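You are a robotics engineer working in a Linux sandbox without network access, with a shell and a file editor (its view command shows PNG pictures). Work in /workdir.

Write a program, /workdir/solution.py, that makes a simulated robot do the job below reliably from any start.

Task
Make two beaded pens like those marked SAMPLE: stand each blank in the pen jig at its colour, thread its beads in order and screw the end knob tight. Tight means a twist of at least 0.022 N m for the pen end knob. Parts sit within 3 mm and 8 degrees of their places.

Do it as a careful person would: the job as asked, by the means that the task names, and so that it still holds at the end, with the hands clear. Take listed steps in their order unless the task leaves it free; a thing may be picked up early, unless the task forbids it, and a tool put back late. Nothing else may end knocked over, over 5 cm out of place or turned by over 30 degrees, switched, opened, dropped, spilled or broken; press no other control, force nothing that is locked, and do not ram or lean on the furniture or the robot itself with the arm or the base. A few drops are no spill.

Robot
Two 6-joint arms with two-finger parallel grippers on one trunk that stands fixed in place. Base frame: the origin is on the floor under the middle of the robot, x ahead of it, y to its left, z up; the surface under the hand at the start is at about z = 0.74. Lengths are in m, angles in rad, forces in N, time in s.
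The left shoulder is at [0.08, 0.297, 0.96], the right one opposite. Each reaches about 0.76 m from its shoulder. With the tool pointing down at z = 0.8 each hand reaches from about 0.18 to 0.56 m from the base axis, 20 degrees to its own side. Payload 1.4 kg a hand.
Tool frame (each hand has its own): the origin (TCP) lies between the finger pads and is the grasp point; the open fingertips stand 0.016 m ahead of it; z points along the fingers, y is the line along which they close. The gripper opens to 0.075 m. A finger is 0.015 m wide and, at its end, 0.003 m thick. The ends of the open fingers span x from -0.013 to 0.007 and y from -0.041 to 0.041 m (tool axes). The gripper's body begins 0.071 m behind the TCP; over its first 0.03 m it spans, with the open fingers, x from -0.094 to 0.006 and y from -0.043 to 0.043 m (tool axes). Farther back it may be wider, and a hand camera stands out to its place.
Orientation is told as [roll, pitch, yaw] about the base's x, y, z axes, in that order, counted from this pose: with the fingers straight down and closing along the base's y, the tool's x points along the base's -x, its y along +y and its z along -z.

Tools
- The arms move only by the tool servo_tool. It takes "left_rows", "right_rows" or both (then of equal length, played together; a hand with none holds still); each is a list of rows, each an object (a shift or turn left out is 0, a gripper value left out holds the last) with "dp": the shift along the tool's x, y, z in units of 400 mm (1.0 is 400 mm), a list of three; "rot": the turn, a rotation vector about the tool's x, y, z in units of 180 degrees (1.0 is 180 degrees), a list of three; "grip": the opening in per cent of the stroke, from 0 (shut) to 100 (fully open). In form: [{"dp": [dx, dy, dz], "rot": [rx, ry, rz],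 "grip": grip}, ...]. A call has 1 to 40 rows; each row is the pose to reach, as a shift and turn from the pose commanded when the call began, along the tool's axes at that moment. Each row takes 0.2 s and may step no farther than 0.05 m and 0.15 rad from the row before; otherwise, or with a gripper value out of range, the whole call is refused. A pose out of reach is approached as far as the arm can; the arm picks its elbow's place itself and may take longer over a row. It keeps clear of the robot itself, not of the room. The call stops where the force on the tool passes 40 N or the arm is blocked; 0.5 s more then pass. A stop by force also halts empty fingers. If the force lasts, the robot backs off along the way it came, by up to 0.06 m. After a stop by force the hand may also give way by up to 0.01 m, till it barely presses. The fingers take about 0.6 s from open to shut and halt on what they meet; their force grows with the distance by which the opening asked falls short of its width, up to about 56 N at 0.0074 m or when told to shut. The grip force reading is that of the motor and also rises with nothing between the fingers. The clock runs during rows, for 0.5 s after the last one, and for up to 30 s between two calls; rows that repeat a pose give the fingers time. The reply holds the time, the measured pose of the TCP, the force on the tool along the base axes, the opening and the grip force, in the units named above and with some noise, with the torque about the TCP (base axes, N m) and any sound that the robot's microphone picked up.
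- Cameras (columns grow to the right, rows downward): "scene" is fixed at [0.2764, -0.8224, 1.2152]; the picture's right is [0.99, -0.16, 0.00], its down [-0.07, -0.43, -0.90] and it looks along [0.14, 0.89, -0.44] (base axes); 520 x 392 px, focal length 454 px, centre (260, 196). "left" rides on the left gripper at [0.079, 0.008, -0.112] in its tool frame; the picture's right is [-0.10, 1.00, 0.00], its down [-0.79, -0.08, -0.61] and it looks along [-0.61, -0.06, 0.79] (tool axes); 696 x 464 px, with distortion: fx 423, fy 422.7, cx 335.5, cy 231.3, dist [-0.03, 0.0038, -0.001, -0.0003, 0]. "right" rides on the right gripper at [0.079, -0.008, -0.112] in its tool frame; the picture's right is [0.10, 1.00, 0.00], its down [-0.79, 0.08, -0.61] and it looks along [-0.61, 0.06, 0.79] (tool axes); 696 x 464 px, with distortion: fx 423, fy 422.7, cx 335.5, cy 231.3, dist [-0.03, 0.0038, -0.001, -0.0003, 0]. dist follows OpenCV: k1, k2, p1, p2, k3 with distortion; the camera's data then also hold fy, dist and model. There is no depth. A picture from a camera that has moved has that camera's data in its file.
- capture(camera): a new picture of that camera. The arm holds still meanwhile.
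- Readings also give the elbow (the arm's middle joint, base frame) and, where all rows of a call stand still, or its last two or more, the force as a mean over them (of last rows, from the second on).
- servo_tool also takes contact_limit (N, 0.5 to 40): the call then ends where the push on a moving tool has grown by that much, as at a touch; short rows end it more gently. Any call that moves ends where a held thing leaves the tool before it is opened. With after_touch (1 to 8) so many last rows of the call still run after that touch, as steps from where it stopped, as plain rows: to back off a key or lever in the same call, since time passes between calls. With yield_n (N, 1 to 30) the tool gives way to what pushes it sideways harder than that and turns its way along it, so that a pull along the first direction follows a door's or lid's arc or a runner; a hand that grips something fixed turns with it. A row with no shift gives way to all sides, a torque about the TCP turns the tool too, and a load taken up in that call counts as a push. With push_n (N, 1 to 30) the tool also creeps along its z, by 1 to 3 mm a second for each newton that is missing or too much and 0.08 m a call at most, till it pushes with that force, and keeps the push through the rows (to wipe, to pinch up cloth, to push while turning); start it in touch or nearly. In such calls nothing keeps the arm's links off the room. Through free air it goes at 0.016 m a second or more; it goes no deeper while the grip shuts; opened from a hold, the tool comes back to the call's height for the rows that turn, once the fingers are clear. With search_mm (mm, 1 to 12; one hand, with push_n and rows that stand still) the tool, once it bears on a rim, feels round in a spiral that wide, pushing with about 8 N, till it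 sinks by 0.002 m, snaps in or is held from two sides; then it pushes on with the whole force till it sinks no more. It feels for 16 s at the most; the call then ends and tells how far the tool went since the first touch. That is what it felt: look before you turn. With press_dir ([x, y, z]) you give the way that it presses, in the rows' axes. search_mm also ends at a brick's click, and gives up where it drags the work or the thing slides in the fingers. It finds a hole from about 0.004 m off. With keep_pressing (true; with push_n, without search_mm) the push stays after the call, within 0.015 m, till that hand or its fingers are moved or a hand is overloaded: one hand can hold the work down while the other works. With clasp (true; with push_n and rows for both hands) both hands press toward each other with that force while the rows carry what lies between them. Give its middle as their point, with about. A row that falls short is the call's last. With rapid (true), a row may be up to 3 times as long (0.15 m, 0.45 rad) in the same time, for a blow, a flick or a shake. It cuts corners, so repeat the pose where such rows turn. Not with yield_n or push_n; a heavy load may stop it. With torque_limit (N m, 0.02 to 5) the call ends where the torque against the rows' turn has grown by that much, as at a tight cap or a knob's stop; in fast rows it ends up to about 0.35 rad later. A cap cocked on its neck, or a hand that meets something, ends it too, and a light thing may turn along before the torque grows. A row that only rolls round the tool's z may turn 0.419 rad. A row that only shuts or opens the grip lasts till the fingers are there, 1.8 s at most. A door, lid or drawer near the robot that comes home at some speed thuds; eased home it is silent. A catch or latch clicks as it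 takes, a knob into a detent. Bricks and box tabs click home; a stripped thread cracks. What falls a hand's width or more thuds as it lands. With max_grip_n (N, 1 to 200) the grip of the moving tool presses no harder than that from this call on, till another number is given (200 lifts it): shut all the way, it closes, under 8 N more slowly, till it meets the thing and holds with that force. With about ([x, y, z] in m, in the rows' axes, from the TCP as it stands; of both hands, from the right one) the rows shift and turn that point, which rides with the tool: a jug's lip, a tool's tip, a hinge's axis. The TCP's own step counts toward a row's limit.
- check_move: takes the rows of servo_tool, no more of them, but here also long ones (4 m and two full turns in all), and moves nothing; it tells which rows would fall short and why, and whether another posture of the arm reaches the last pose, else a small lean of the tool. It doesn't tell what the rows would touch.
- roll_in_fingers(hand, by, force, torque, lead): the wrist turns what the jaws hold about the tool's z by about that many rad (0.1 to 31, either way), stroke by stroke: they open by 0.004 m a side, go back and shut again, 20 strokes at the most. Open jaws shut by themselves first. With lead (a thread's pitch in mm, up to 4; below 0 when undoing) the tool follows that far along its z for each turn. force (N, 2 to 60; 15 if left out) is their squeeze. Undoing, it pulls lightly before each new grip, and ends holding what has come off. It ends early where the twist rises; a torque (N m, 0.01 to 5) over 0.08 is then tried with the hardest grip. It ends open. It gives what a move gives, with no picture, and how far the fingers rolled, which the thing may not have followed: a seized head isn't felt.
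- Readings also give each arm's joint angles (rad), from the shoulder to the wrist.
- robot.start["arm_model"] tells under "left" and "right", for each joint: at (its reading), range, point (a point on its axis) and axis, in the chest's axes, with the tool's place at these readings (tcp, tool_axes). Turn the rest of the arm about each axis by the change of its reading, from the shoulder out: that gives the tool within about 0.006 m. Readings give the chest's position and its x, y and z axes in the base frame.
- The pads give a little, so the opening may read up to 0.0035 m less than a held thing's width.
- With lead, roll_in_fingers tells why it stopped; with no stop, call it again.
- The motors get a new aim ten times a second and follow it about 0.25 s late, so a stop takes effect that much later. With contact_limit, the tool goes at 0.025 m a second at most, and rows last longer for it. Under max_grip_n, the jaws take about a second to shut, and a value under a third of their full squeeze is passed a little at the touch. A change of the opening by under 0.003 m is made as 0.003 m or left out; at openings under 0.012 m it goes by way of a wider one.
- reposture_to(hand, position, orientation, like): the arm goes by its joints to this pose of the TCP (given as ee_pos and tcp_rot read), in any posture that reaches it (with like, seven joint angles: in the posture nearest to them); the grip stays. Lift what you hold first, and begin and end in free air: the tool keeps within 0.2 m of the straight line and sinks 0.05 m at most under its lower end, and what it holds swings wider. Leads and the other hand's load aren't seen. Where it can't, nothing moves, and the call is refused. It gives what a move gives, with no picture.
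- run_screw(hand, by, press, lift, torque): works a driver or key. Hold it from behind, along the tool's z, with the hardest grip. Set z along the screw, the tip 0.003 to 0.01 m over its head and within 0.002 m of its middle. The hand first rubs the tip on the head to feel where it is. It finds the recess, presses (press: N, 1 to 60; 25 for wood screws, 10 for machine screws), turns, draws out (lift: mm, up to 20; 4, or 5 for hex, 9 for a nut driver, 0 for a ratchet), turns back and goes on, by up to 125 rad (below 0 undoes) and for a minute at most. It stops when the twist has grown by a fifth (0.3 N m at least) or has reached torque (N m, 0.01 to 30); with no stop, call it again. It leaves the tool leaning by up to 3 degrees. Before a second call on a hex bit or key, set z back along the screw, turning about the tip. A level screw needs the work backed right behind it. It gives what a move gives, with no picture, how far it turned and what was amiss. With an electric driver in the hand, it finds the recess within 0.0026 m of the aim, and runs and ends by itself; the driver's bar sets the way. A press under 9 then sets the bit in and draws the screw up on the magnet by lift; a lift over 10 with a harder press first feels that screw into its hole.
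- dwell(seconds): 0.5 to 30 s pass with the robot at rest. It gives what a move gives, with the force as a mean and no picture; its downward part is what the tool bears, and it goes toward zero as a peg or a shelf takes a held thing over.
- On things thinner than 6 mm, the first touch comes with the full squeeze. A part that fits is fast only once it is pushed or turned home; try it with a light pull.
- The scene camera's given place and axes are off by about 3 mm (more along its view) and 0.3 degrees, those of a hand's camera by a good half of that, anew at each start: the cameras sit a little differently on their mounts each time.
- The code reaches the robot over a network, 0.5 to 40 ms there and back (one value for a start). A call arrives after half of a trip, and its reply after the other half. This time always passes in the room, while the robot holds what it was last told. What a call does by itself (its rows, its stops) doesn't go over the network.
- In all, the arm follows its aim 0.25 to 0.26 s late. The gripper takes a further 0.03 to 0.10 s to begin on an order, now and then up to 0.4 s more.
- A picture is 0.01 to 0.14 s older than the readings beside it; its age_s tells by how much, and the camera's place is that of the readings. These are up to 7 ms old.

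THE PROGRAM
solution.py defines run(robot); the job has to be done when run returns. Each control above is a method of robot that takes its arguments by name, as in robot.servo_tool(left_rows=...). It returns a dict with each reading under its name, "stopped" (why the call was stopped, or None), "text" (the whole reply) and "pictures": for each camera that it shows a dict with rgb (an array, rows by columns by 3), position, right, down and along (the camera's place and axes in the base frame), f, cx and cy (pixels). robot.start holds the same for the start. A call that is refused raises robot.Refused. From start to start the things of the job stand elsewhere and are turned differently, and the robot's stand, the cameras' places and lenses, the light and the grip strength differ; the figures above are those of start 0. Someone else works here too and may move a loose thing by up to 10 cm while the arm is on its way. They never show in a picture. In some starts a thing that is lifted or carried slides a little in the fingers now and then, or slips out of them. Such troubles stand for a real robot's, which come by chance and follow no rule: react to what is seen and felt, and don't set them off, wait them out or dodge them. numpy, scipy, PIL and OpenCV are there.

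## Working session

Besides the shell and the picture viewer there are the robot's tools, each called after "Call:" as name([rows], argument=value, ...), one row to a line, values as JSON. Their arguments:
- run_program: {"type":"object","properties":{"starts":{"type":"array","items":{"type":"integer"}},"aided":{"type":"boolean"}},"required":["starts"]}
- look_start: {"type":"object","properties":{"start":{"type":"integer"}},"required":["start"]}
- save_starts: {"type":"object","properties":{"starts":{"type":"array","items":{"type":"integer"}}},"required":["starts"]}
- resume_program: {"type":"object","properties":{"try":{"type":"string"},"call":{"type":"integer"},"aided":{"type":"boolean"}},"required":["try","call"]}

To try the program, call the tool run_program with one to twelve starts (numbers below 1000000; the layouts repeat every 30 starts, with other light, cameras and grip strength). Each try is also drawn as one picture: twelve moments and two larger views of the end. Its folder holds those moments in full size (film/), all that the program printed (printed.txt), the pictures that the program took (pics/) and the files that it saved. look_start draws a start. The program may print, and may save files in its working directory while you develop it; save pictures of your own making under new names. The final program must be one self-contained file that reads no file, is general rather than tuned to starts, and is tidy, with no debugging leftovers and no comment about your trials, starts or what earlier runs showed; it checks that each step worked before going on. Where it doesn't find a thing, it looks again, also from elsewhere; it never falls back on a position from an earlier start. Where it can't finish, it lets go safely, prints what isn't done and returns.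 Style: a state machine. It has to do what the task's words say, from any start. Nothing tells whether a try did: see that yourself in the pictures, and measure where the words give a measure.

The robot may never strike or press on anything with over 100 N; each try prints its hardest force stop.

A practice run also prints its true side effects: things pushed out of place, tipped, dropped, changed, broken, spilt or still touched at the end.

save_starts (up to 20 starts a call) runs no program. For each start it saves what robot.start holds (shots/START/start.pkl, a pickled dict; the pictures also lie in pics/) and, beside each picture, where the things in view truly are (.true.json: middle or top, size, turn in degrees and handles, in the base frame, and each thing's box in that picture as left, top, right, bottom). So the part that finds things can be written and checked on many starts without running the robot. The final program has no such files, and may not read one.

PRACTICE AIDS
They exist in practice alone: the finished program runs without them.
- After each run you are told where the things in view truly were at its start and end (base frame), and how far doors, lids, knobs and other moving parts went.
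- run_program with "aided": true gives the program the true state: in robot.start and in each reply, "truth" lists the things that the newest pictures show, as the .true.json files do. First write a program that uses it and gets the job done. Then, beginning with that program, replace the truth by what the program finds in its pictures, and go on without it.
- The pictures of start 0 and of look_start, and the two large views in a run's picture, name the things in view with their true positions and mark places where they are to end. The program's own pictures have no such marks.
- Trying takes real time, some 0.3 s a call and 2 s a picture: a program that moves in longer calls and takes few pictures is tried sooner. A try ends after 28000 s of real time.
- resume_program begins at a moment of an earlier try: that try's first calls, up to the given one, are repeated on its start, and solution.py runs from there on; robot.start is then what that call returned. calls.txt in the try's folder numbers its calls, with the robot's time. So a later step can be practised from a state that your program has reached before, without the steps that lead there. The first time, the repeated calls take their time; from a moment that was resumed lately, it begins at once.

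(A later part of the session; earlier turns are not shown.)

```bash
cd /workdir; sed -n 300,375p src/80_job*; cat dev/exp_knob.py; cat dev/trace_dev.py; cat dev/skew.py
```

```text
            return [hand.reach(holding(point + [0, aside, rise], attitude(yaw, pitch))) for yaw, point in zip(yaws, points)]

        def allowed(end):
            """The end of the stroke, drawn in to where the robot still lets the arms come."""
            paths = [arc(middle, end, rise, -0.006 * hand.side) for rise in (0, 0.03)]
            count = min(rig.playable(hand, path) for path in paths) - int(self.setbacks[self.step])
            return middle + (end - middle) * max(count - 1, 0) / (len(paths[0]) - 1)

        middle = (first + last) / 2
        self.go(hand, holding(centre + 0.03 * UP, attitude(middle, pitch)), 0.028)
        self.exits[hand] = 0.035 * UP
        first, last = allowed(first), allowed(last)
        if first - last < 0.4:
            raise Setback(f'no room to turn the knob of the {name} pen')
        points, sights = [], []
        for start, end in ((middle, last), (last, first)):
            if rig.send({hand: arc(start, end, 0.03) + arc(end, end, 0.02)}):
                raise Setback(f'the {hand.name} hand was stopped over the knob')
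            view = rig.look(hand.name)
            fit = find_marks(marks, centre, [view], free=across(view, centre), reach=0.011)
            points.append(fit.pose.p if fit.quality > 0.5 else centre)
            sights.append(points[-1] - view.camera.p)
        centres[:] = meeting(np.array(points), sights, centre)
        yaw, turned, stops = first, 0.0, 0
        while stops < 2:
            if turned > 24 * math.pi or rig.other(hand).gap < BLANKS[name].radius:
                raise Setback(f'the knob of the {name} pen does not get tight')
            rig.send({hand: arc(yaw, first, 0.005) + arc(first, first, 0.003) + arc(first, first, 0.001)})
            rig.grip(hand, 0, max_grip_n=SQUEEZE)
            if abs(hand.gap + 0.5 * MM - 2 * KNOB.radius) > 0.002:
                if hand.gap < 0.005 and not turned and self.setbacks[self.step]:
                    scene.pens[name].pop()
                rig.grip(hand, 0.028)
                raise Setback(f'the fingers did not close on the knob of the {name} pen')
            stopped = rig.send({hand: arc(first, last, 0.001)[1:]}, torque_limit=TWIST)
            yaw = first + wrap(heading(ahead(hand.aim.R)) - first)
            rig.grip(hand, 0.028)
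            turned += max(first - yaw, 0.5)
            stops = stops + 1 if stopped and 'torque' in stopped and first - yaw < 0.7 * (first - last) else 0
        self.withdraw(hand)
        self.park(hand)
        rig.grip(rig.other(hand), 0.04)
        self.tight.add(name)
        return State.CHOOSE

    def recover(self):
        """Get the hands free, see what the pen in work still bears, and look the table over again."""
        rig = self.rig
        if self.held and self.hand.gap < 0.002:
            self.take(None)
        if self.seated:
            return State.TEST_KNOB
        for hand in rig.hands:
            if not (self.held and hand is self.hand) and hand.gap < 0.022:
                rig.grip(hand, 0.034)
        for hand in rig.hands:
            self.withdraw(hand)
        if self.held:
            spent, self.retried = self.retried, self.setbacks[self.step] > 2 or not self.held.kind.blank
            return State.SET_DOWN if spent else self.onward()
        if self.step and KNOB not in self.scene.pens.get(self.name, [KNOB]):
            self.take_stock()
        return State.SURVEY

    def finish(self):
        """Put down what is still held and take the hands away."""
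        for _ in range(3):
            for hand in self.rig.hands:
                with contextlib.suppress(Setback, self.rig.robot.Refused):
                    if self.seated:
                        self.test_knob()
                    self.park(hand)
                    if self.held and hand is self.hand:
                        self.set_down()
        return State.DONE

import sys;sys.path.insert(0,'/workdir/dev')
from trace_dev import *
import trace_dev,zig
def state(job):
    rb=job.rig.robot;job.rig.look(job.hand.name);T=rb.truth
    pen=[t for t in T if t['name']==job.name+' pen blank']
    if not pen: return None
    c=np.array(pen[0]['centre']);s=[t for t in T if 'board' not in t['name'] and norm(np.array(t['centre'])[:2]-c[:2])<.014]
    s.sort(key=lambda t:t['centre'][2]);o=np.array([497,round(job.scene.holes[job.name][1]*1e3),0])
    return s,[('(%d,%d,%d|%d)'%(*np.round(np.array(t['centre'])*1e3-o),t['tilt'])) for t in s],(zig.zig(T,job.name) or [0])[0]
def diff(a,b):
    if not(a and b) or len(a[0])!=len(b[0]): return '?'
    return ' '.join('%d'%((y['yaw']-x['yaw']+180)%360-180) for x,y in zip(a[0],b[0]))
def say(*a): print(*a,file=OUT)
def main(robot,ck,f):
    global OUT
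    OUT=sys.stdout
    def g(self):
        try: f(self)
        except Setback as e: say('SETBACK',e)
        return State.DONE
    Job.start_knob=g
    trace_dev.main(robot,resume=ck)
def turn(self,a):
    hand=self.hand;centre=(hand.pose @ self.held.pose).p
    n=max(1,round(abs(a)/7));self.rig.send({hand:[hand.reach(hand.aim.turned(rot_z(a*DEG*(i+1)/n),centre)) for i in range(n)]})
def free(self,back):
    rig,hand=self.rig,self.hand
    for _ in range(3):
        rig.glide(hand,hand.aim.shifted((hand.pose.p-hand.aim.p)*[0,0,1]))
        rig.grip(hand,.022);turn(self,-45);rig.grip(hand,0,max_grip_n=SQUEEZE);rig.glide(hand,hand.aim.shifted(-.002*UP));turn(self,45+back);back=0
        rig.glide(hand,hand.aim.shifted(.014*UP),step=.004);b=state(self)
        if b[0][0]['centre'][2]<.830 and b[0][-1]['centre'][2]>.92: return
        rig.glide(hand,hand.aim.shifted(-.014*UP),step=.004)
    raise Setback('stuck')
"""dev only: logging, recording and checkpoints around pens.py"""
import weakref,sys,pickle,io,os,time,traceback,functools,importlib.util,shutil
sys.path.insert(0,'/workdir/dev')
import pens as P
from pens import *
np.set_printoptions(precision=1,suppress=True,linewidth=220)
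SING={'k:'+k.name:k for k in BEADS+[KNOB,HOLDER,BOARD]+list(BLANKS.values())+list(RINGS.values())};SING['ball']=BALL
BYID={id(v):k for k,v in SING.items()}
RGB={}
class Pk(pickle.Pickler):
    def persistent_id(s,o):
        if id(o) in BYID: return BYID[id(o)]
        if id(o) in RGB: return ('rgb',RGB[id(o)][0])
        if isinstance(o,Proxy): return 'robot'
@functools.lru_cache(400)
def rgb_of(path): return np.ascontiguousarray(cv2.imread(path)[...,::-1])
class Un(pickle.Unpickler):
    robot=None
    def persistent_load(s,k):
        if k=='robot': return s.robot
        if isinstance(k,tuple):
            a=rgb_of(k[1]);RGB[id(a)]=(k[1],a);return a
        return SING[k]
def dumps(o): b=io.BytesIO();Pk(b).dump(o);return b.getvalue()
def loads(b,robot=None): u=Un(io.BytesIO(b));u.robot=robot;return u.load()
def events(d):
    f=open(d+'/events.pkl','rb')
    while True:
        try: yield pickle.load(f)
        except EOFError: return
class Proxy:
    def __init__(s,r): s.r=r;s.calls=0;s.start=r.start;s.Refused=r.Refused;s.truth=[];s.time=0
    def __getattr__(s,n):
        def f(**k):
            s.calls+=1;r=getattr(s.r,n)(**k);s.time=r.get('time',s.time)
            if n=='capture': s.truth=r.get('truth') or []
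            if r.get('stopped'): print('   STOP',s.calls,r['stopped'][:110])
            for l in r.get('text','').split('\n'):
                if 'sound' in l or 'heard' in l: print('   SOUND',s.calls,l)
                elif l.strip() and not l.startswith(('left_','right_','time','chest')) and n!='capture' and 'allow a turn' not in l and 'every row' not in l and 'stops so far' not in l and 'commanded pose is now' not in l: print('   TEXT',s.calls,l[:400])
            s.keys=list(r)
            return r
        return f
def near(views,kind,p):
    key='knob' if kind is KNOB else kind.name.split()[0]+' pen' if 'blank' in kind.name else kind.name
    c=[t for v in views for t in getattr(v,'truth',[]) if key in t['name']]
    if not c: return '-'
    t=min(c[::-1],key=lambda t:norm(np.array(t['centre'])-p));c=np.array(t['centre'])-.033*UP*('blank' in kind.name)
    return f"e{(p-c)*1e3} T{t['tilt']}"
def tilt(R): return angle_between(R[:,2],UP)/DEG
def main(robot,resume=None,until=None,start=None,quick=False):
    rb=Proxy(robot);os.makedirs('v',exist_ok=True);os.makedirs('ck',exist_ok=True);ev=open('events.pkl','wb');shutil.copy('/workdir/dev/pens.py','pens_used.py')
    out=sys.stdout;sys.stdout=open('log.txt','w',buffering=1)
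    look=Rig.look
    def mylook(self,name):
        v=look(self,name);v.truth=rb.truth;v.call=rb.calls;p=os.path.abspath(f'v/{rb.calls}.jpg')
        cv2.imwrite(p,v.rgb[...,::-1],[cv2.IMWRITE_JPEG_QUALITY,97,cv2.IMWRITE_JPEG_SAMPLING_FACTOR,cv2.IMWRITE_JPEG_SAMPLING_FACTOR_444]);RGB[id(v.rgb)]=(p,None);weakref.finalize(v.rgb,RGB.pop,id(v.rgb),None);return v
    Rig.look=mylook
    mv=open('moves.txt','w');send=Rig.send
    def mysend(s,paths,gaps=None,**o):
        cut=quick and 'torque_limit' in o
        if cut: paths={h:p[:max(1,int(len(p)*.6))] for h,p in paths.items()}
        r=send(s,paths,gaps,**o) or cut and 'torque' or None
        for h in paths: print(rb.calls,h.name[0],len(paths[h]),'t%.1f'%rb.time,'grip',h.pose.apply(GRIP)*1e3,'lag',(h.pose.apply(GRIP)-h.aim.apply(GRIP))*1e3,'dq',np.round((h.read-h.told)/DEG,2).tolist(),'gap%.1f'%(h.gap*1e3),'F',s.reply[h.name+'_contact_force'],o or '',file=mv,flush=True)
        return r
    Rig.send=mysend
    def rec(owner,name,show):
        f=getattr(owner,name)
        def g(*a,**k):
            b=dumps((a,k));r=None
            try: r=f(*a,**k);return r
            finally:
                pickle.dump((rb.calls,job.state.value,name,b,dumps(r)),ev);ev.flush()
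                try: t=show(r,*a,**k) if r is not None else 'None'
                except Exception as e: t=repr(e)
                if t: print(f'   {rb.calls} {name}',t)
        setattr(owner,name,g)
    rec(P,'register',lambda r,v,h,o:f'{r}')
    rec(P,'follow_held',lambda r,p,h,vs,*a:f'n{len(vs)} q{r.quality:.2f} seen{r.seen:.2f} loc{p.pose.p*1e3} tilt{tilt(r.pose.R):.1f} {near(vs,p.kind,r.pose.p)}')
    rec(P,'follow_loose',lambda r,p,vs,*a:f'd{(r.p-p.pose.p)*1e3} {near(vs,p.kind,r.p)}')
    rec(P,'find_marks',lambda r,m,p,vs,*a,**k:f'{m[0].name} q{r.quality:.2f} seen{r.seen:.2f} d{(r.pose.p-p)*1e3} at{r.pose.p*1e3}'+(f' foot{(job.foot-r.pose.p)*1e3}' if job.held else ''))
    rec(P,'find_tip',lambda r,m,p,vs,*a:f'q{r[1]:.2f} d{(r[0]-p)*1e3} at{r[0]*1e3} foot{(job.foot-r[0])*1e3}')
    rec(Scene,'shows_part',lambda r,s,n,i,vs:f'{n} {i} {r}')
    rec(Scene,'read_sample',lambda r,s,n,vs:' '.join(k.name for k in r))
    rec(Scene,'find_loose',None)
    loc=Scene.locate
    rec(Scene,'locate_blank',lambda r,s,g,vs:f'q{r.quality:.2f} {near(vs,r.kind,r.pose.p)}')
    def myloc(s,k,p,vs):
        if len(vs)>5: return loc(s,k,p,vs)
        b=dumps(((s,k,p,vs),{}));r=loc(s,k,p,vs);pickle.dump((rb.calls,job.state.value,'locate',b,dumps(r)),ev)
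        print(f'   {rb.calls} locate',k.name,r and f'q{r.quality:.2f} at{r.pose.p*1e3} tilt{tilt(r.pose.R):.0f} {near(vs,k,r.pose.p)}');return r
    Scene.locate=myloc
    gr=Planner.grasps
    def mygr(s,p,n,direct_only=False):
      for g in gr(s,p,n,direct_only):
        if not direct_only:
            def yp(R): return f'{heading(ahead(R))/DEG:.0f}/{math.atan2(R[:,2]@ahead(R),-R[2,2])/DEG:.0f}'
            print('   grasp',g and f'{g.hand.name} {yp(g.pose.R)} g{(g.gap-g.width)*1e3:.0f} z{g.pose.apply(GRIP)[2]*1e3:.0f}>'+('RELAY' if g.delivery is None else yp(g.delivery)))
        yield g
    Planner.grasps=mygr
    st=Rig.settle
    def myst(s,h,g,*a,**k):
        c=rb.calls;r=st(s,h,g,*a,**k);print(f'   {rb.calls} settle n{rb.calls-c} miss{(h.pose.p-g.p)*1e3}'+' RAISED'*(r is not g));return r
    Rig.settle=myst
    gp=Rig.grip
    def mygp(s,h,gap,**k):
        gp(s,h,gap,**k)
        if gap==0 and (job.state.value!='tighten' or k.get('max_grip_n')==22): print(f'   {rb.calls} grip {h.gap*1e3:.1f} F{s.reply[h.name+"_grip_force"]} z{h.pose.apply(GRIP)[2]*1e3:.1f}')
    Rig.grip=mygp
    if resume:
        job,rb.calls=loads(open(resume,'rb').read(),rb);job.rig.note(robot.start)
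    if resume:
        for k,v in dict(searched=False,errands=[],retried=False,misses=0,seated=None).items(): job.__dict__.setdefault(k,v)
        for h in job.rig.hands: h.__dict__.setdefault('adrift',False)
    else: job=Job(rb)
    if start: start(job)
    t0=time.time();log=[]
    while job.state is not State.DONE:
        open(f'ck/{rb.calls}_{job.state.value}.pkl','wb').write(dumps((job,rb.calls)))
        if until and until(job): break
        if job.state is not State.CHOOSE: print(f'== {rb.calls} {job.state.value} {job.step} t{rb.time:.0f} real{time.time()-t0:.0f}',flush=True)
        s=job.state;n=sum(job.setbacks.values());c=rb.calls
        try: job.advance()
        except Exception: traceback.print_exc(file=sys.stdout);break
        if sum(job.setbacks.values())>n: log.append(f'{c}:{s.value}{job.step}')
    job.report()
    sys.stdout=out
    print(*[l[:150] for l in open('log.txt').read().split('\n') if l and l[0] not in ' =' and not l.startswith(('The ','Not done'))][:8],sep='\n')
    print('SUM calls',rb.calls,'t',int(rb.time),'real',int(time.time()-t0),'pens',{k:len(v) for k,v in job.scene.pens.items()},'tight',job.tight,'setbacks',log)
import sys,glob;sys.path.insert(0,'/workdir/dev')
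from trace_dev import *
import zig
np.set_printoptions(precision=2,suppress=True)
ANYKNOB=dataclasses.replace(KNOB,colour=ANY_COLOUR)
def parts(view,centre,top,below,knobkind=KNOB):
    free=across(view,centre);s=np.cross(unit(level(centre-view.camera.p)),UP)
    d1=.0125+top.height/2;d2=d1+(top.height+below.height)/2
    b=find_marks([lowered(top,d1)],centre,[view],[KNOB.points+centre],free)
    k=find_marks([knobkind],centre,[view],(),free)
    g=find_marks([lowered(below,d2)],centre,[view],[lowered(top,d1).points+b.pose.p],free)
    return s,[(f.pose.p-centre)@s*1e3 for f in(k,b,g)],[f.quality for f in(k,b,g)],d1/d2
if __name__=='__main__':
  rows=[]
  for run in sorted(sum([glob.glob(f'/workdir/runs/{a}*') for a in sys.argv[1:]],[])):
    if not os.path.exists(run+'/events.pkl'): continue
    pair=[]
    for call,state,name,b,r in events(run):
        if state!='tighten' or name!='find_marks': continue
        try: a,k=loads(b);fit=loads(r)
        except Exception as e: continue
        if len(a[0])!=2: continue
        v=a[2][0];top=next(x for x in BEADS if x.name==a[0][0].name)
        if v.rgb is None: continue
        pair.append(parts(v,fit.pose.p,top,GOLD))
        if len(pair)==2:
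            S=np.array([p[0] for p in pair])[:,:2];o=[]
            for f in(lambda x,w:x[1]-x[0],lambda x,w:x[1]-x[2],lambda x,w:x[1]-(1-w)*x[0]-w*x[2]):
                m=np.array([f(p[1],p[3]) for p in pair]);o.append(norm(np.linalg.solve(S.T@S+.1*np.eye(2),S.T@m)))
            q=np.min([p[2] for p in pair],0);rows.append((*o,*q))
            if max(o)>1.7 or q.min()<.4: print(os.path.basename(run),call,np.array(o),'q',q,np.array([p[1] for p in pair]).ravel(),'ang%.0f'%(angle_between(pair[0][0],pair[1][0])/DEG))
            pair=[]
  R=np.array(rows);print(len(R));print(np.percentile(R,[5,50,90,97],axis=0))
```

```bash
cd /workdir; cat src/50_parts*
```

```text
# ---------------------------------------------------------------- parts and their outlines

@dataclass(frozen=True)
class Colour:
    """A range of hue (degrees), saturation and brightness (the table has 100)."""
    hue: float
    spread: float
    pale: float
    vivid: float = 2.0
    dark: float = 22.0
    bright: float = 999.0
    bleaches: bool = False      # in strong light it shows as white

    def likeness(self, hsv):
        off = abs((hsv[..., 0] - self.hue + 180) % 360 - 180)
        terms = [(self.spread - off) / (0.4 * self.spread), (hsv[..., 1] - self.pale) / (0.03 + 0.25 * abs(self.pale)),
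                 (self.vivid - hsv[..., 1]) / 0.06, (hsv[..., 2] - self.dark) / (1 + 0.25 * self.dark),
                 (self.bright - hsv[..., 2]) / (0.3 * self.bright)]
        glare = [(hsv[..., 2] - 135) / 30, (0.2 - hsv[..., 1]) / 0.06]
        return np.maximum(np.clip(terms, 0, 1).prod(0), self.bleaches * np.clip(glare, 0, 1).prod(0)).astype(np.float32)


class Contrast:
    """Stands in for the colour of a colourless part in a hand: lighter than the fingers and unlike the wall behind."""

    @staticmethod
    def likeness(hsv):
        fingers, wall = np.percentile(hsv[..., 2], (15, 70)) + 1
        terms = [(hsv[..., 2] / fingers - 1.4) / 0.4, (abs(hsv[..., 2] / wall - 1) - 0.04) / 0.1]
        return cv2.morphologyEx(np.clip(terms, 0, 1).prod(0).astype(np.float32), cv2.MORPH_OPEN, np.ones((5, 5)))


class Slender:
    """Stands in for the colour of an upright rod: brass, and unlike what lies left and right of it, such as wood."""

    @staticmethod
    def likeness(hsv):
        tone = np.dstack([3 * hsv[..., 1], 2 * np.log(hsv[..., 2] + 12)])
        unlike = norm(tone - ndimage.median_filter(tone, (1, 29, 1), mode='nearest'))
        return BRASS.likeness(hsv) * np.clip((unlike - 0.06) / 0.12, 0, 1).astype(np.float32)


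def lathe(*profile):
    """Points of a solid of revolution from pairs of radius and height in mm."""
    turns = np.arange(18) * 20 * DEG
    return np.array([(r * math.cos(a), r * math.sin(a), z) for r, z in profile for a in turns]) * [1.008 * MM, 1.008 * MM, MM]


def block(size, bevel):
    corners = np.array(list(itertools.product((-0.5, 0.5), repeat=3)))
    return np.vstack([corners * (np.array(size) - 2 * bevel * (1 - face)) for face in np.eye(3)]) * MM


@dataclass(eq=False)
class Kind:
    """A sort of part: its colour and the points whose hull is its shape, with z along its bore."""
    name: str
    colour: Colour
    points: np.ndarray
    bores: tuple = (-1, 1)      # the ends at which a hole shows
    square: bool = False        # it has to be gripped by opposite faces
    cut: tuple = ()             # the ends at which the shape merely leaves off
    ribbed: bool = False        # it has a ribbed dome
    blank: bool = False
    least: float = 0.55         # a poorer fit than this shows something else

    @property
    def size(self):
        return np.ptp(self.points, axis=0)

    @property
    def middle(self):
        return self.points.min(0) + self.size / 2

    @property
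    def height(self):
        return self.size[2]

    @property
    def radius(self):
        return norm(self.points[:, :2]).max()

    def unsteadiness(self, rotations):
        """From 0 where the part lies on a face or on its side to 1 where it needs something to lean on."""
        up = rotations[:, 2]
        steady = (up ** 4).sum(1) if self.square else up[:, 2] ** 4 + (1 - up[:, 2] ** 2) ** 2
        upside_down = np.maximum(-up[:, 2] - 0.2, 0) * (len(self.bores) == 1)
        return np.sqrt(np.maximum(2 - 2 * steady, 0)) * (self.points is not BALL) * (1 + 2 * self.ribbed) + 10 * upside_down


BALL = lathe(*[(math.sqrt(81 - z * z), z) for z in (-8, -6.2, -3.4, 0, 3.4, 6.2, 8)])
CUBE = block((15, 15, 15), 0.7)
PINK, TEAL = Colour(345, 22, 0.2), Colour(178, 30, 0.2)
WOOD, BRASS = Colour(30, 14, 0.28), Colour(44, 22, 0.16)
WHITE, BLACK, ANY_COLOUR = Colour(0, 999, -1, 0.18, 106), Colour(0, 999, -1, 0.38, 0, 70), Colour(0, 999, -1, dark=-1)
GOLD = Kind('gold spacer', Colour(40, 15, 0.42), lathe((6.6, -4), (8, -2.6), (8, 2.6), (6.6, 4)))
KNOB = Kind('end knob', WHITE, bores=(-1,), ribbed=True, least=0.45,
            points=lathe((6.2, -7.75), (6.9, -7), (6.9, 0.8), (6.2, 3.8), (4.5, 6.1), (2.2, 7.4), (0, 7.75)))
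CREAM = Kind('cream ball', Colour(48, 34, 0.055, 0.34, 65, bleaches=True), BALL)
DAISY = Kind('yellow daisy', Colour(52, 19, 0.24), lathe((9, -5), (10.1, -3.8), (10.1, 3.8), (9, 5)))
BARREL = Kind('white barrel', WHITE, lathe((5, -10.5), (6.6, -6.5), (7.4, -2.2), (7.4, 2.2), (6.6, 6.5), (5, 10.5)))
BOOK = Kind('red book', Colour(0, 14, 0.48), block((17.8, 11.8, 21.8), 0.7), square=True)
BEADS = [GOLD, CREAM, DAISY, BARREL, BOOK,
         Kind('pink ball', Colour(340, 19, 0.2, 0.68), BALL),
         Kind('green ball', Colour(116, 36, 0.2), BALL),
         Kind('blue ball', Colour(218, 24, 0.3), BALL),
         Kind('purple cube', Colour(270, 26, 0.26), CUBE, square=True),
         Kind('orange cube', Colour(24, 12, 0.5), CUBE, square=True)]
PALE = (CREAM, BARREL, KNOB)
LOOKALIKES = PALE + (GOLD, DAISY)       # strong light bleaches them all
# A blank's origin is the middle of its barrel.
BLANK_FOOT, BLANK_COLLAR, BLANK_TIP = -0.049, 0.039, 0.115
BLANKS = {name: Kind(f'{name} blank', colour, lathe((6, -35), (6, 35)), bores=(), blank=True)
          for name, colour in (('pink', PINK), ('teal', TEAL))}
ROD, ROD_MIDDLE = Kind('rod', BRASS, lathe((1.5, -38), (1.5, 38)), bores=()), 0.077 * UP
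RINGS = {name: Kind(f'{name} ring', colour, lathe((14, 0)), bores=())
         for name, colour in (('pink', Colour(328, 44, 0.08)), ('teal', TEAL))}
HOLDER = Kind('blank holder', WOOD, block((120, 60, 40), 0), bores=())
BOARD = Kind('bead board', Colour(36, 24, 0.16), block((180, 95, 12), 0), bores=())


def rod_piece(low, high, cut=(-1, 1)):
    """The stretch of an upright rod between two heights."""
    return Kind('rod', Slender, lathe((1.5, low / MM), (1.5, high / MM)), bores=(), cut=cut)


def to_hsv(rgb):
    return cv2.cvtColor(np.ascontiguousarray(rgb, np.float32), cv2.COLOR_RGB2HSV)


def blur(image, sigma):
    return cv2.GaussianBlur(image, (0, 0), sigma)


def slopes(image):
    return [cv2.Sobel(image, cv2.CV_32F, *order, scale=0.125) for order in ((1, 0), (0, 1))]


class Patch:
    """The piece of a picture where a part is expected, seen head-on, as evidence for that kind of part."""
    RAYS = np.stack([np.cos(np.arange(48) * 7.5 * DEG), np.sin(np.arange(48) * 7.5 * DEG)], 1).astype(np.float32)

    def __init__(self, view, pose, kind, hidden, margin=0.012):
        self.kind, self.middle = kind, kind.middle
        self.points = kind.points - self.middle
        point = pose.apply(self.middle)
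        ahead = unit(point - view.camera.p)
        right = unit(np.cross(ahead, UP + 0.001))
        self.frame = Pose(view.camera.p, np.array([right, np.cross(ahead, right), ahead]).T)
        self.close = view.scale(point) > 1.7 / MM
        self.step = max(0.3 * MM, 0.7 / view.scale(point), norm(self.points).max() / 110)
        self.zoom = norm(point - view.camera.p) / self.step
        self.half = int((norm(self.points).max() + margin) / self.step)
        grid = (np.moveaxis(np.mgrid[:2 * self.half + 1, :2 * self.half + 1][::-1], 0, -1) - self.half) * self.step
        pixels = view.project(point + grid @ self.frame.R[:, :2].T)
        self.rgb = sample(view.balanced(), pixels)
        clear = np.float32(view.inside(pixels, 1) & (sample(np.float32(hidden), pixels) < 0.01))
        inner = blur(cv2.erode(clear, np.ones((3, 3))), 1.0) ** 2
        usual = np.median(self.rgb.max(2)[clear > 0]) if clear.any() else 100
        likeness = kind.colour.likeness(to_hsv(blur(self.rgb, 0.7) * (100 / np.clip(usual, 40, 125))))
        shade = np.log(blur(self.rgb, 1.0) + 12)
        light = shade.mean(2, keepdims=True)
        across, down = slopes(np.dstack([light, 1.5 * (shade - light)]))
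        xx, yy, xy = (across * across).sum(2), (down * down).sum(2), (across * down).sum(2)
        peak = cv2.dilate(xx + yy, np.ones((5, 5))) + 0.012 ** 2
        self.edges = np.dstack([(xx - yy) / peak, 2 * xy / peak, *(3.6 * s for s in slopes(blur(likeness, 1.3)))]) * inner[..., None]
        self.grain = np.dstack([blur(self.edges[..., :2], 1.3), light, clear])
        self.area = np.dstack([blur(likeness * clear, 1.5), clear, light])

    def pixels(self, local):
        return (local[..., :2] / local[..., 2:] * self.zoom + self.half).astype(np.float32)

    def outline(self, centres, axes):
        """For each pose: the middle in the patch, and points and normals around the outline."""
        middle = self.pixels(centres)[:, None]
        corners = self.pixels(centres[:, None] + self.points @ axes.transpose(0, 2, 1)) - middle
        rim = np.take_along_axis(corners, (corners @ self.RAYS.T).argmax(1)[..., None], 1)
        chords = np.roll(rim, -1, 1) - rim
        lengths = norm(chords).astype(float) + 1e-4
        walked = np.cumsum(lengths / lengths.sum(1, keepdims=True))
        wanted = (np.arange(len(rim) * 40) + 0.5) / 40
        k = np.searchsorted(walked, wanted)
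        left = (walked[k] - wanted) * np.repeat(lengths.sum(1), 40)
        along = unit(chords.reshape(-1, 2)[k])
        points = (rim + chords).reshape(-1, 2)[k] - left[:, None] * along
        return middle, points.reshape(-1, 40, 2), (along[:, ::-1] * [1, -1]).reshape(-1, 40, 2)

    def colouring(self, centres):
        """For upright parts at these places: the share of the near side that has their colour, less that beside them."""
        near = -unit(level(self.frame.R[:, 2]))
        radius, height = self.kind.size[:2].mean() / 2, self.kind.height
        face = [0.9 * radius * rot_z(turn) @ near + rise * height * UP
                for turn in np.linspace(-0.8, 0.8, 5) for rise in np.linspace(-0.35, 0.35, 5)]
        beside = [(self.kind.radius + 1.2 * MM) * sign * self.frame.R[:, 0] for sign in (-1, 1)]
        face, beside = (sample(self.area, self.pixels(self.frame.local(centres[:, None] + spots)))[..., 0].mean(1)
                        for spots in (face, beside))
        return face - 0.5 * beside

    @staticmethod
    def across(edges, normal):
        """From 1 where an edge in the picture runs across the normal to -1 where it runs along it."""
        x, y = normal[..., 0], normal[..., 1]
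        return (x * x - y * y) * edges[..., 0] + 2 * x * y * edges[..., 1]

    def ribs(self, centres, axes):
        """How well the picture shows a dome with rough ribs above a smoothly shaded skirt, judged along circles."""
        ring, pole = self.RAYS @ axes[:, :, :2].transpose(0, 2, 1), axes[:, None, :, 2]
        score = 0
        for latitude, drop, weight in ((0.7, 0, 0.25), (0.4, 0, 0.2), (0.15, 0, 0.2), (0, 0.5, 0.2), (0, 2.5, -0.4), (0, 5.5, -0.25)):
            outward = math.cos(latitude) * ring + math.sin(latitude) * pole
            points = centres[:, None] + (0.7 - drop) * MM * pole + 6.9 * MM * outward
            facing = np.maximum(-(outward * unit(points)).sum(2) - 0.25, 0)
            grain = sample(self.grain, self.pixels(points))
            bend = 2 * grain[..., 2] - np.roll(grain[..., 2], 1, 1) - np.roll(grain[..., 2], -1, 1)
            worth = weight * (np.tanh((bend / 0.06) ** 2) - 0.3) - 0.24 * (weight < 0) * self.across(grain, unit(pole[..., :2]))
            score += (worth * grain[..., 3] * facing).sum(1) / (facing.sum(1) + 2)
        return score

    def match(self, positions, rotations):
        """How well the part in each of these poses explains the patch, and how much of its outline is in view."""
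        centres, axes = self.frame.local(positions + rotations @ self.middle), self.frame.R.T @ rotations
        middle, rim, normal = self.outline(centres, axes)
        bore = axes[:, :, 2]
        counts = np.ones(rim.shape[:2])
        for end in self.kind.cut:
            counts *= end * (normal * unit(bore[:, None, :2])).sum(2) < 0.3
        if self.kind.ribbed and self.kind.colour is WHITE:      # where it faces down, bright metal mirrors the table
            counts *= np.clip(0.6 - normal[..., 1], 0.3, 1)
        edges = sample(self.edges, middle + rim)
        contour = self.across(edges, normal) - 0.6 * (normal * edges[..., 2:]).sum(2)
        inside, outside = sample(self.area, middle + 0.65 * rim), sample(self.area, middle + rim + 1.8 * MM / self.step * normal)
        score = ((contour + 0.6 * (inside[..., 0] - outside[..., 0])) * counts).sum(1) / counts.sum(1)
        for end in self.kind.bores:
            mouth = centres + end * self.kind.height / 2 * bore
            facing = np.clip((-end * (bore * unit(mouth)).sum(1) - 0.2) / 0.35, 0, 1)
            ring = self.RAYS[::6] @ axes[:, :, :2].transpose(0, 2, 1)
            hole, land = (sample(self.area, self.pixels(mouth[:, None] + r * ring)) for r in (1.1 * MM, 3.6 * MM))
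            dark = np.tanh((land[..., 2] - hole[..., 2].mean(1, keepdims=True)) / 0.25) * land[..., 1] * hole[..., 1]
            score += 0.5 * facing * (np.sort(dark, 1)[:, :6].mean(1) - 0.25 * hole[..., 1].mean(1))
        if self.kind.ribbed and self.close:
            score += self.ribs(centres, axes)
        return score, (sample(self.area, middle + rim)[..., 1] * counts).sum(1) / counts.sum(1)


@dataclass
class Fit:
    pose: Pose
    score: float        # the match, less the doubt about the pose
    quality: float      # the match of what is in view
    seen: float         # the share of the outline that is in view


def fit_pose(patches, guesses, spread, turn=(0, 0, 0), doubt=None, rounds=9, keep=4):
    """Climb from the best guesses to the pose that the patches show.

    spread maps unit noise to a shift, turn scales the noise about the part's own axes, and
    doubt(positions, rotations) is taken off the match."""
    random = np.random.default_rng(0)

    def judge(positions, rotations):
        score, seen = np.mean([patch.match(positions, rotations) for patch in patches], 0)
        return score - (doubt(positions, rotations) if doubt else 0), score, seen

    positions, rotations = np.array([g.p for g in guesses]), np.array([g.R for g in guesses])
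    best = np.argsort(-judge(positions, rotations)[0])[:keep]
    positions, rotations = positions[best], rotations[best]
    brood = 120 // len(best)
    for size in np.geomspace(1, 0.07, rounds):
        noise = random.normal(size=(len(best), brood, 6)) * size
        noise[:, 0] = 0
        noise[:, 1::3, 3:] = 0
        positions = (positions[:, None] + noise[..., :3] @ np.transpose(spread)).reshape(-1, 3)
        rotations = np.repeat(rotations, brood, 0) @ Rotation.from_rotvec(noise[..., 3:].reshape(-1, 3) * turn).as_matrix()
        worth, score, seen = judge(positions, rotations)
        best = worth.reshape(-1, brood).argmax(1) + brood * np.arange(len(best))
        positions, rotations = positions[best], rotations[best]
    k = worth[best].argmax()
    return Fit(Pose(positions[k], rotations[k]), worth[best[k]], score[best[k]] / max(seen[best[k]], 0.35), seen[best[k]])


def forgiving(patches, fit):
    """The same fit, judged with each picture allowed to be a little off."""
    offsets = np.array([(u, v, 0) for u in np.linspace(-2, 2, 9) for v in np.linspace(-2, 2, 9)])
    gains = []
    for patch in patches:
        score = patch.match(fit.pose.p + MM * offsets @ patch.frame.R.T, np.tile(fit.pose.R, (len(offsets), 1, 1)))[0]
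        gains.append((score - 0.02 * norm(offsets) ** 2).max() - score[len(offsets) // 2])
    return Fit(fit.pose, fit.score + np.mean(gains), fit.quality + np.mean(gains) / max(fit.seen, 0.35), fit.seen)


def track(patches, prior, reach, turn=(0, 0, 0), trust=0.25, free=np.eye(3)):
    """Fit a pose that is expected within reach of prior, along the columns of free, and within these turns about its own axes."""
    noise = np.random.default_rng(1).normal(size=(400, 6)) * np.linspace(0, 1, 400)[:, None]
    guesses = [Pose(prior.p + free @ n[:3] * reach / 2, prior.R @ rot_exp(n[3:] * turn)) for n in noise]

    def doubt(positions, rotations):
        shift = norm(positions - prior.p) / (3 * MM)
        twist = (2 - 2 * rotations[:, :, 2] @ prior.R[:, 2]) / (10 * DEG) ** 2
        return trust * (np.log1p(shift ** 2 / 2) + 0.6 * np.log1p(twist / 2))

    return fit_pose(patches, guesses, 1.5 * MM * free, np.minimum(turn, 0.1), doubt, 11)
```

```bash
cd /workdir; sed -n 1,60p src/60_scene*; grep -n "def " src/60_scene*; sed -n '/def shows_part/,/^    def /p' src/60_scene*; sed -n '/^def headings(/,/^class /p' src/70_plan*; sed -n '/def screwing/,$p' src/70_plan*
```

```text
# ---------------------------------------------------------------- what stands on the table

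JIG_TOP, SAMPLE_TOP, HOLDER_TOP = TABLE + 0.05, TABLE + 0.045, TABLE + 0.04
TAB, FELT, RIM = TABLE + 0.003, TABLE + 0.008, TABLE + 0.012       # the blocks' tabs, the boards' floors and edges
STANDING = TABLE + 0.055        # the height of a standing blank's origin
TIP = STANDING + BLANK_TIP      # the height of the rod's tip
STACK = 0.07                    # the beads of one pen
TRUNK = Solid(0, 0, 0, 0.858, 0, 0.336, 0.74)       # the robot's own base, with the margin that its guard keeps
CELL = 2 * MM
GRID = np.moveaxis(np.mgrid[0.17:0.8:CELL, -0.62:0.5:CELL], 0, -1)
ANY_WAY = Rotation.random(700, random_state=0).as_matrix()


@dataclass(eq=False)
class Part:
    kind: Kind
    pose: Pose
    quality: float = 0.0
    checked: bool = False       # a hand has had a close look at it

    @property
    def axis(self):
        return self.pose.R[:, 2]

    @property
    def claim(self):
        """Which of two fits at one place to believe; a knob is so plain that a bead would fit as one too."""
        return self.quality - 0.25 * (self.kind is KNOB)

    @property
    def upright(self):
        return abs(self.axis[2]) > math.cos(12 * DEG)

    @property
    def solids(self):
        body = Solid.around(self.pose.apply(self.kind.points))
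        if self.kind.blank:
            return [body, Solid.around(self.pose.apply(lathe((1.5, BLANK_FOOT / MM), (1.5, BLANK_TIP / MM))))]
        if not self.kind.square and abs(self.axis[2]) > 0.99:
            return [Solid(body.x, body.y, body.low, body.high, self.kind.radius)]
        return [body]


def distinct(parts):
    """Of several fits at one place only the likeliest."""
    kept = []
    for part in sorted(filter(None, parts), key=lambda part: -part.claim):
        if all(norm(part.pose.p - other.pose.p) > 0.012 for other in kept):
            kept.append(part)
    return kept


def mosaic(views, z, solids=()):
    """The median of what the pictures show at one height, as hue, saturation and brightness on the grid."""
    points = np.dstack([GRID, np.full(GRID.shape[:2], z)])
    layers = []
    for view in views:
        colour = view.table_colour()
        exposure = 1 if colour is None else 100 / np.mean(colour * view.gain)
        image = view.balanced() * np.float32(exposure)
22:    def axis(self):
26:    def claim(self):
31:    def upright(self):
35:    def solids(self):
44:def distinct(parts):
53:def mosaic(views, z, solids=()):
71:def peaks(response, count, least):
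77:def blobs(image, sigma=2.6):
84:def evened(hsv):
90:def cell_at(place):
94:def footprint(solids, grow):
102:def patches_of(kind, point, views, solids=(), most=5, margin=0.012):
114:def stub(blank):
119:def scatter(point, reach, step, turns=(0,)):
124:def fit_upright(kind, point, views, solids=(), reach=0.006, turns=(0,)):
136:    def __init__(self):
146:    def on_axis(self, name, z):
149:    def progress(self, name):
153:    def stack_top(self, name, count=None):
157:    def pen_solids(self, name):
163:    def tall_solids(self, without=None):
167:    def space(self, without=None):
180:    def blocks(self):
184:    def supports(self, point):
194:    def nooks(self, kind):
205:    def seat(self, part):
210:    def find_fixtures(self, views):
240:    def read_sample(self, name, views):
245:        def evidence(patch):
261:        def rows(beads, height, total):
273:    def find_loose(self, views):
298:    def find_holder(self, views):
311:    def find_lying_blanks(self, views):
318:    def find_boards(self, wood, views):
333:    def locate(self, kind, point, views):
340:        def doubt(positions, rotations):
345:        def resting(place, R):
365:    def locate_blank(self, guess, views):
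379:        def rod_shows(pose):
387:    def shows_part(self, name, index, views):
    def shows_part(self, name, index, views):
        """Whether the pictures show a pen's part, or at -1 its barrel, where it belongs; None if they cannot tell.

        A bead counts as missing only where the bare rod shows in its place."""
        if index < 0:
            kind, point = stub(BLANKS[name]), self.on_axis(name, STANDING)
        else:
            kind = self.pens[name][index]
            point = self.on_axis(name, self.stack_top(name, index) + kind.height / 2)
        patches = patches_of(kind, point, views, self.tall_solids(name))
        if not patches:
            return None
        pose = Pose(point, NO_TURN)
        shown = bool(forgiving(patches, track(patches, pose, 0.006, (0, 0, 1.0 * kind.square), 0.1)).quality > kind.least)
        if shown or index < 0:
            return shown
        patches = patches_of(rod_piece(MM - kind.height / 2, kind.height / 2 - MM), point, views, self.tall_solids(name))
        return False if patches and forgiving(patches, track(patches, pose, 0.006, trust=0.1, free=SIDEWAYS)).quality > 0.7 else None

def headings(hand, pitch, points, space, gap, theirs):
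    """The headings from which a hand can bring its grip to these points and back off from the last, each with its merit."""
    radial = heading(points[0] - hand.base)
    found = {}
    for turn in np.arange(-15, 16) * YAW_STEP:
        R = attitude(radial + turn, pitch)
        joints = [hand.joints_for(holding(point, R), 0.1) for point in points]
        if all(q is not None for q in joints):
            spheres = hand.spheres(joints[-1], gap)
            room = min(space.clearance(np.vstack([spheres, spheres - np.r_[BACK_OFF * ahead(R), 0]])),
                       separation(spheres, theirs) - 0.006)
            if room > 0.005:
                found[radial + turn] = (25 * min(room, 0.02) + 2 * min(0.4, *map(hand.freedom, joints))
                                        - 150 * hand.strain(joints[-1]) - 0.3 * abs(turn))
    return found


def headings_from(hand, pose, centre, space, theirs):
    """The steps of a clockwise turn of the tool about an upright axis, as far as it is free, to a sixth of a turn."""
    turns = []
    for turn in -np.arange(1, 9) * YAW_STEP:
        q = hand.joints_for(pose.turned(rot_z(turn), centre), 0.07)
        if q is None or min(space.clearance(hand.spheres(q, 0.03)), separation(hand.spheres(q, 0.03), theirs)) < 0.003:
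            break
        turns.append(turn)
    if not turns:
        raise Setback(f'the {hand.name} hand has no room to turn')
    return turns


def longest_stroke(yaws):
    """The first and the last heading of the longest clockwise run, of at most a third of a turn."""
    runs = [(first, last) for i, last in enumerate(yaws) for steps, first in enumerate(yaws[i:i + 18])
            if first - last < (steps + 0.5) * YAW_STEP]
    return max(runs, key=lambda run: run[0] - run[1] - 0.01 * abs(sum(run) / 2 - np.mean(yaws)), default=(0, 0))


@dataclass
class Grasp:
    def screwing(self, name):
        """The hand that turns the knob, its pitch and stroke, and the pose in which the other holds the barrel."""
        space = Space(self.scene.tall_solids(name))
        knob = [self.scene.on_axis(name, TIP + rise) for rise in (0.035, 0.002)]
        barrel = self.scene.on_axis(name, JIG_TOP + 0.0145)
        options = []
        for worker, pitch in itertools.product(self.rig.hands, np.array([62, 66, 70]) * DEG):
            holder = self.rig.other(worker)
            holds = headings(holder, pitch, [barrel], self.scene.space(name), 0.036, self.resting(holder))
            for yaw in sorted(holds, key=holds.get)[::-1][:8:2]:
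                hold = holding(barrel - 0.0035 * ahead(attitude(yaw, pitch)), attitude(yaw, pitch))
                q = holder.joints_for(hold)
                if q is None:
                    continue
                for slope in np.array([25, 35, 45, 60]) * DEG:
                    yaws = headings(worker, slope, knob, space, 0.03, holder.spheres(q, 0.034))
                    first, last = longest_stroke([own for own in yaws if (own - yaw) * holder.side > 25 * DEG])
                    merit = first - last + 0.5 * holds[yaw] + 5 * pitch - 0.4 * abs(slope - 0.6)
                    options.append((merit, worker, slope, first, last, hold))
        options = [option for option in options if option[3] - option[4] > 0.5]
        if not options:
            raise Setback(f'no room to screw the {name} pen tight')
        return max(options, key=lambda option: option[0])[1:]


def lift_of(part):
    """How far a part is raised to get it clear of its place."""
    return 0.075 if part.kind.blank else 0.05
```

```bash
cd /workdir; sed -n 102,166p src/60_scene*; grep -n "def holding" -A6 src/*; grep -n "def resting" -A4 src/70*; cat dev/zig.py; tail -3 runs/077_start45/calls.txt | cut -c1-100; cat runs/077_start45/printed.txt | head; sed -n 60,70p runs/077_start45/calls.txt | cut -c1-80; ls runs/071_start147/ck | grep -E "tighten|knob"; cat dev/pc.py
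```

```text
def patches_of(kind, point, views, solids=(), most=5, margin=0.012):
    """Evidence from the nearest pictures in which the point is in plain view."""
    patches = []
    for view in sorted(views, key=lambda view: norm(view.camera.p - point)):
        pixel = view.project(point)
        if view.camera.local(point)[2] > 0.05 and view.inside(pixel, 8) and len(patches) < most:
            hidden = view.cover(2) | view.mask([s.corners for s in solids if s.may_hide(point, view.camera.p)], 2)
            if not hidden[int(pixel[1]), int(pixel[0])]:
                patches.append(Patch(view, Pose(point, np.eye(3)), kind, hidden, margin))
    return patches


def stub(blank):
    """What shows of a standing blank's barrel, about the blank's own origin."""
    return Kind(blank.name, blank.colour, lathe((6, 0), (6, 35)), bores=(), cut=(-1,))


def scatter(point, reach, step, turns=(0,)):
    offsets = np.arange(-reach, reach + step / 2, step)
    return [Pose(point + [dx, dy, 0], rot_z(turn)) for dx in offsets for dy in offsets for turn in turns]


def fit_upright(kind, point, views, solids=(), reach=0.006, turns=(0,)):
    """Fit an upright thing whose height is known."""
    patches = patches_of(kind, point, views, solids, margin=reach + 0.008)
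    if not patches:
        return Fit(Pose(point, np.eye(3)), 0.0, 0.0, 0.0)
    return fit_pose(patches, scatter(point, reach, reach / 3, turns), np.diag([reach / 3, reach / 3, MM]),
                    (0, 0, 0.06 * (len(turns) > 1)), lambda p, R: 0.02 * ((p[:, 2] - point[2]) / MM) ** 2)


class Scene:
    """The jig, the samples, the loose things and how far each pen has got."""

    def __init__(self):
        self.holes = {}         # the mouth of each colour's hole in the jig
        self.samples = {}       # the origin of each colour's sample pen
        self.fixtures = []
        self.holder = []
        self.boards = []
        self.clutter = []
        self.parts = []
        self.pens = {}          # what is threaded on each blank that stands in the jig

    def on_axis(self, name, z):
        return np.r_[self.holes[name][:2], z]

    def progress(self, name):
        """How many parts a pen bears; -1 before its blank stands."""
        return len(self.pens[name]) if name in self.pens else -1

    def stack_top(self, name, count=None):
        """The height up to which a pen is filled by its first so many parts."""
        return STANDING + BLANK_COLLAR + sum(kind.height for kind in self.pens[name][:count])

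    def pen_solids(self, name):
        x, y, _ = self.holes[name]
        collar, top = self.stack_top(name, 0), self.stack_top(name) + 0.004 * (KNOB in self.pens[name])
        solids = [Solid(x, y, TABLE, collar, 0.008), Solid(x, y, TABLE, TIP, 0.004)]
        return solids + [Solid(x, y, collar, top, 0.013)] * bool(self.pens[name])

    def tall_solids(self, without=None):
        return (self.fixtures + self.holder + [s for name in self.pens if name != without for s in self.pen_solids(name)]
                + [s for part in self.parts if part.kind.blank and part is not without for s in part.solids])

src/70_plan.py:14:def holding(point, R):
src/70_plan.py-15-    return Pose(point - R @ GRIP, R)
src/70_plan.py-16-
src/70_plan.py-17-
src/70_plan.py-18-def ahead(R):
src/70_plan.py-19-    """The level direction in which a tool with these axes faces."""
src/70_plan.py-20-    return unit(np.cross(R[:, 1], UP))
77:    def resting(self, hand):
78-        other = self.rig.other(hand)
79-        return other.spheres(other.rest, FULL_GAP)
80-
81-    def delivery(self, hand, pitch, name, kind, hold):
import sys,glob,os;sys.path.insert(0,'/workdir/dev')
import trace_dev as T
from trace_dev import *
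class U2(T.Un):
    def persistent_load(s,k): return None if isinstance(k,tuple) or k=='robot' else T.SING[k]
def views_in(o,depth=0):
    if isinstance(o,View): yield o
    elif isinstance(o,(list,tuple)) and depth<3:
        for x in o: yield from views_in(x,depth+1)
def zig(truth,name):
    pen=[t for t in truth if t['name']==name+' pen blank']
    if not pen or abs(pen[0]['centre'][2]-.828)>.012 or pen[0]['centre'][0]>.56: return None
    c=np.array(pen[0]['centre']);bs=[t for t in truth if 'bead' in t['name'] and 'board' not in t['name'] and norm(np.array(t['centre'])[:2]-c[:2])<.012 and .005<t['centre'][2]-c[2]<.072]
    if len(bs)<3: return None
    P=np.array([c]+[t['centre'] for t in bs]);A=np.c_[np.ones(len(P)),P[:,2]-c[2]]
    best=None
    for i,j in itertools.combinations(range(len(P)),2):
        d=norm(P[:,:2]-(P[i,:2]+(P[:,2:]-P[i,2])/(P[j,2]-P[i,2]+1e-9)*(P[j,:2]-P[i,:2])))
        if best is None or d.sum()<best.sum(): best=d
    k=best.argmax();return best[k]*1e3,(['blank']+[t['name'] for t in bs])[k],max(t['tilt'] for t in bs)
if __name__=='__main__':
  n=bad=0
  for run in sorted(sum([glob.glob(f'/workdir/runs/{a}*') for a in sys.argv[1:]],[])):
    if not os.path.exists(run+'/events.pkl'): continue
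    seen={};rows={'pink':[],'teal':[]}
    try:
      for call,state,name,b,r in events(run):
        if name in('find_loose','follow_loose','locate','register'): continue
        try: a,k=U2(io.BytesIO(b)).load()
        except Exception: continue
        for v in views_in(a):
            if getattr(v,'truth',None) and v.call not in seen:
                seen[v.call]=1
                for nm in rows:
                    z=zig(v.truth,nm)
                    if z: rows[nm].append((v.call,state,*z))
    except Exception as e: print(run,repr(e))
    for nm,r in rows.items():
        r.sort()
        if not any(x[1]=='test_knob' for x in r): continue
        n+=1;hi=[x for x in r if x[2]>2.1]
        if hi: bad+=1;print(os.path.basename(run),nm,len(hi),'first',hi[0][:2],'%.1f'%hi[0][2],hi[0][3:],'last',hi[-1][:2],'%.1f'%hi[-1][2],'end',r[-1][:2],'%.1f'%r[-1][2])
  print(n,bad)
765 875.0 s servo_tool
766 877.0 s servo_tool
767 877.0 s capture
on (2,-3,884|2) (1,-4,896|2) (3,-2,917|1) zig1.1
on (3,0,884|0) (1,-6,896|4) (2,0,916|0) zig6.4
calls 730
right [ 45.   94.3 -10.7]
18 0 off0 gap17.2 (-3,-5,884|3) (-2,-9,897|4) (-4,-6,916|3) > (1,-1,884|0) (4,-4,896|4) (2,0,916|0) zig3.8
40 0 off0 gap16.8 (5,-5,884|3) (7,-8,896|3) (7,-6,915|4) > (1,-2,884|1) (2,-5,896|5) (1,-2,916|1) zig2.2
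40 8 off0 gap16.5 (2,-4,884|2) (3,-4,896|4) (3,-4,916|2) > (3,-3,884|2) (4,-3,896|2) (4,-3,916|2) zig0.9

SUM calls 767 t 877 real 152 pens {'pink': 6, 'teal': 5} tight set() setbacks []
60 77.4 s check_move
61 81.3 s servo_tool
62 81.3 s capture
63 81.6 s check_move
64 86.8 s servo_tool
65 86.8 s capture
66 87.9 s check_move
67 93.6 s servo_tool
68 93.6 s check_move
69 93.6 s capture
70 95.2 s servo_tool
import sys,cv2,numpy as np,glob,json
# pc.py run cols x,y,z halfsize calls... crops about a point, untraced run
run=glob.glob(f'/workdir/runs/{sys.argv[1]}*')[0];cols=int(sys.argv[2]);P=np.array(sys.argv[3].split(','),float)/1e3;h=float(sys.argv[4])/1e3;ims=[]
caps=[int(l.split()[0]) for l in open(run+'/calls.txt') if 'capture' in l]
fs=sorted(glob.glob(run+'/pics/*.png'),key=lambda f:int(f.split('/')[-1].split('_')[0]))[3:];F=dict(zip(caps,fs))
for a in sys.argv[5:]:
    lo,hi=(a.split('-')*2)[:2]
    for c in caps:
        if int(lo)<=c<=int(hi):
            j=json.load(open(F[c][:-4]+'.json'));d=P-j['position'];z=d@j['along'];p=np.array([d@j['right'],d@j['down']])/z*j['f']+[j['cx'],j['cy']]
            g=np.stack(np.meshgrid(np.linspace(1,-1,300),np.linspace(1,-1,300)),-1)*h/z*j['f']+p
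            im=cv2.remap(cv2.imread(F[c]),g.astype(np.float32),None,cv2.INTER_CUBIC)
            cv2.putText(im,f'{c} {F[c].split("_")[-1][0]}',(4,16),0,.55,(0,255,255),1);ims.append(im)
while len(ims)%cols: ims.append(ims[0]*0)
cv2.imwrite('/workdir/tmp/a.png',np.vstack([np.hstack(ims[i:i+cols]) for i in range(0,len(ims),cols)]))ls: cannot access 'runs/071_start147/ck': No such file or directory
```

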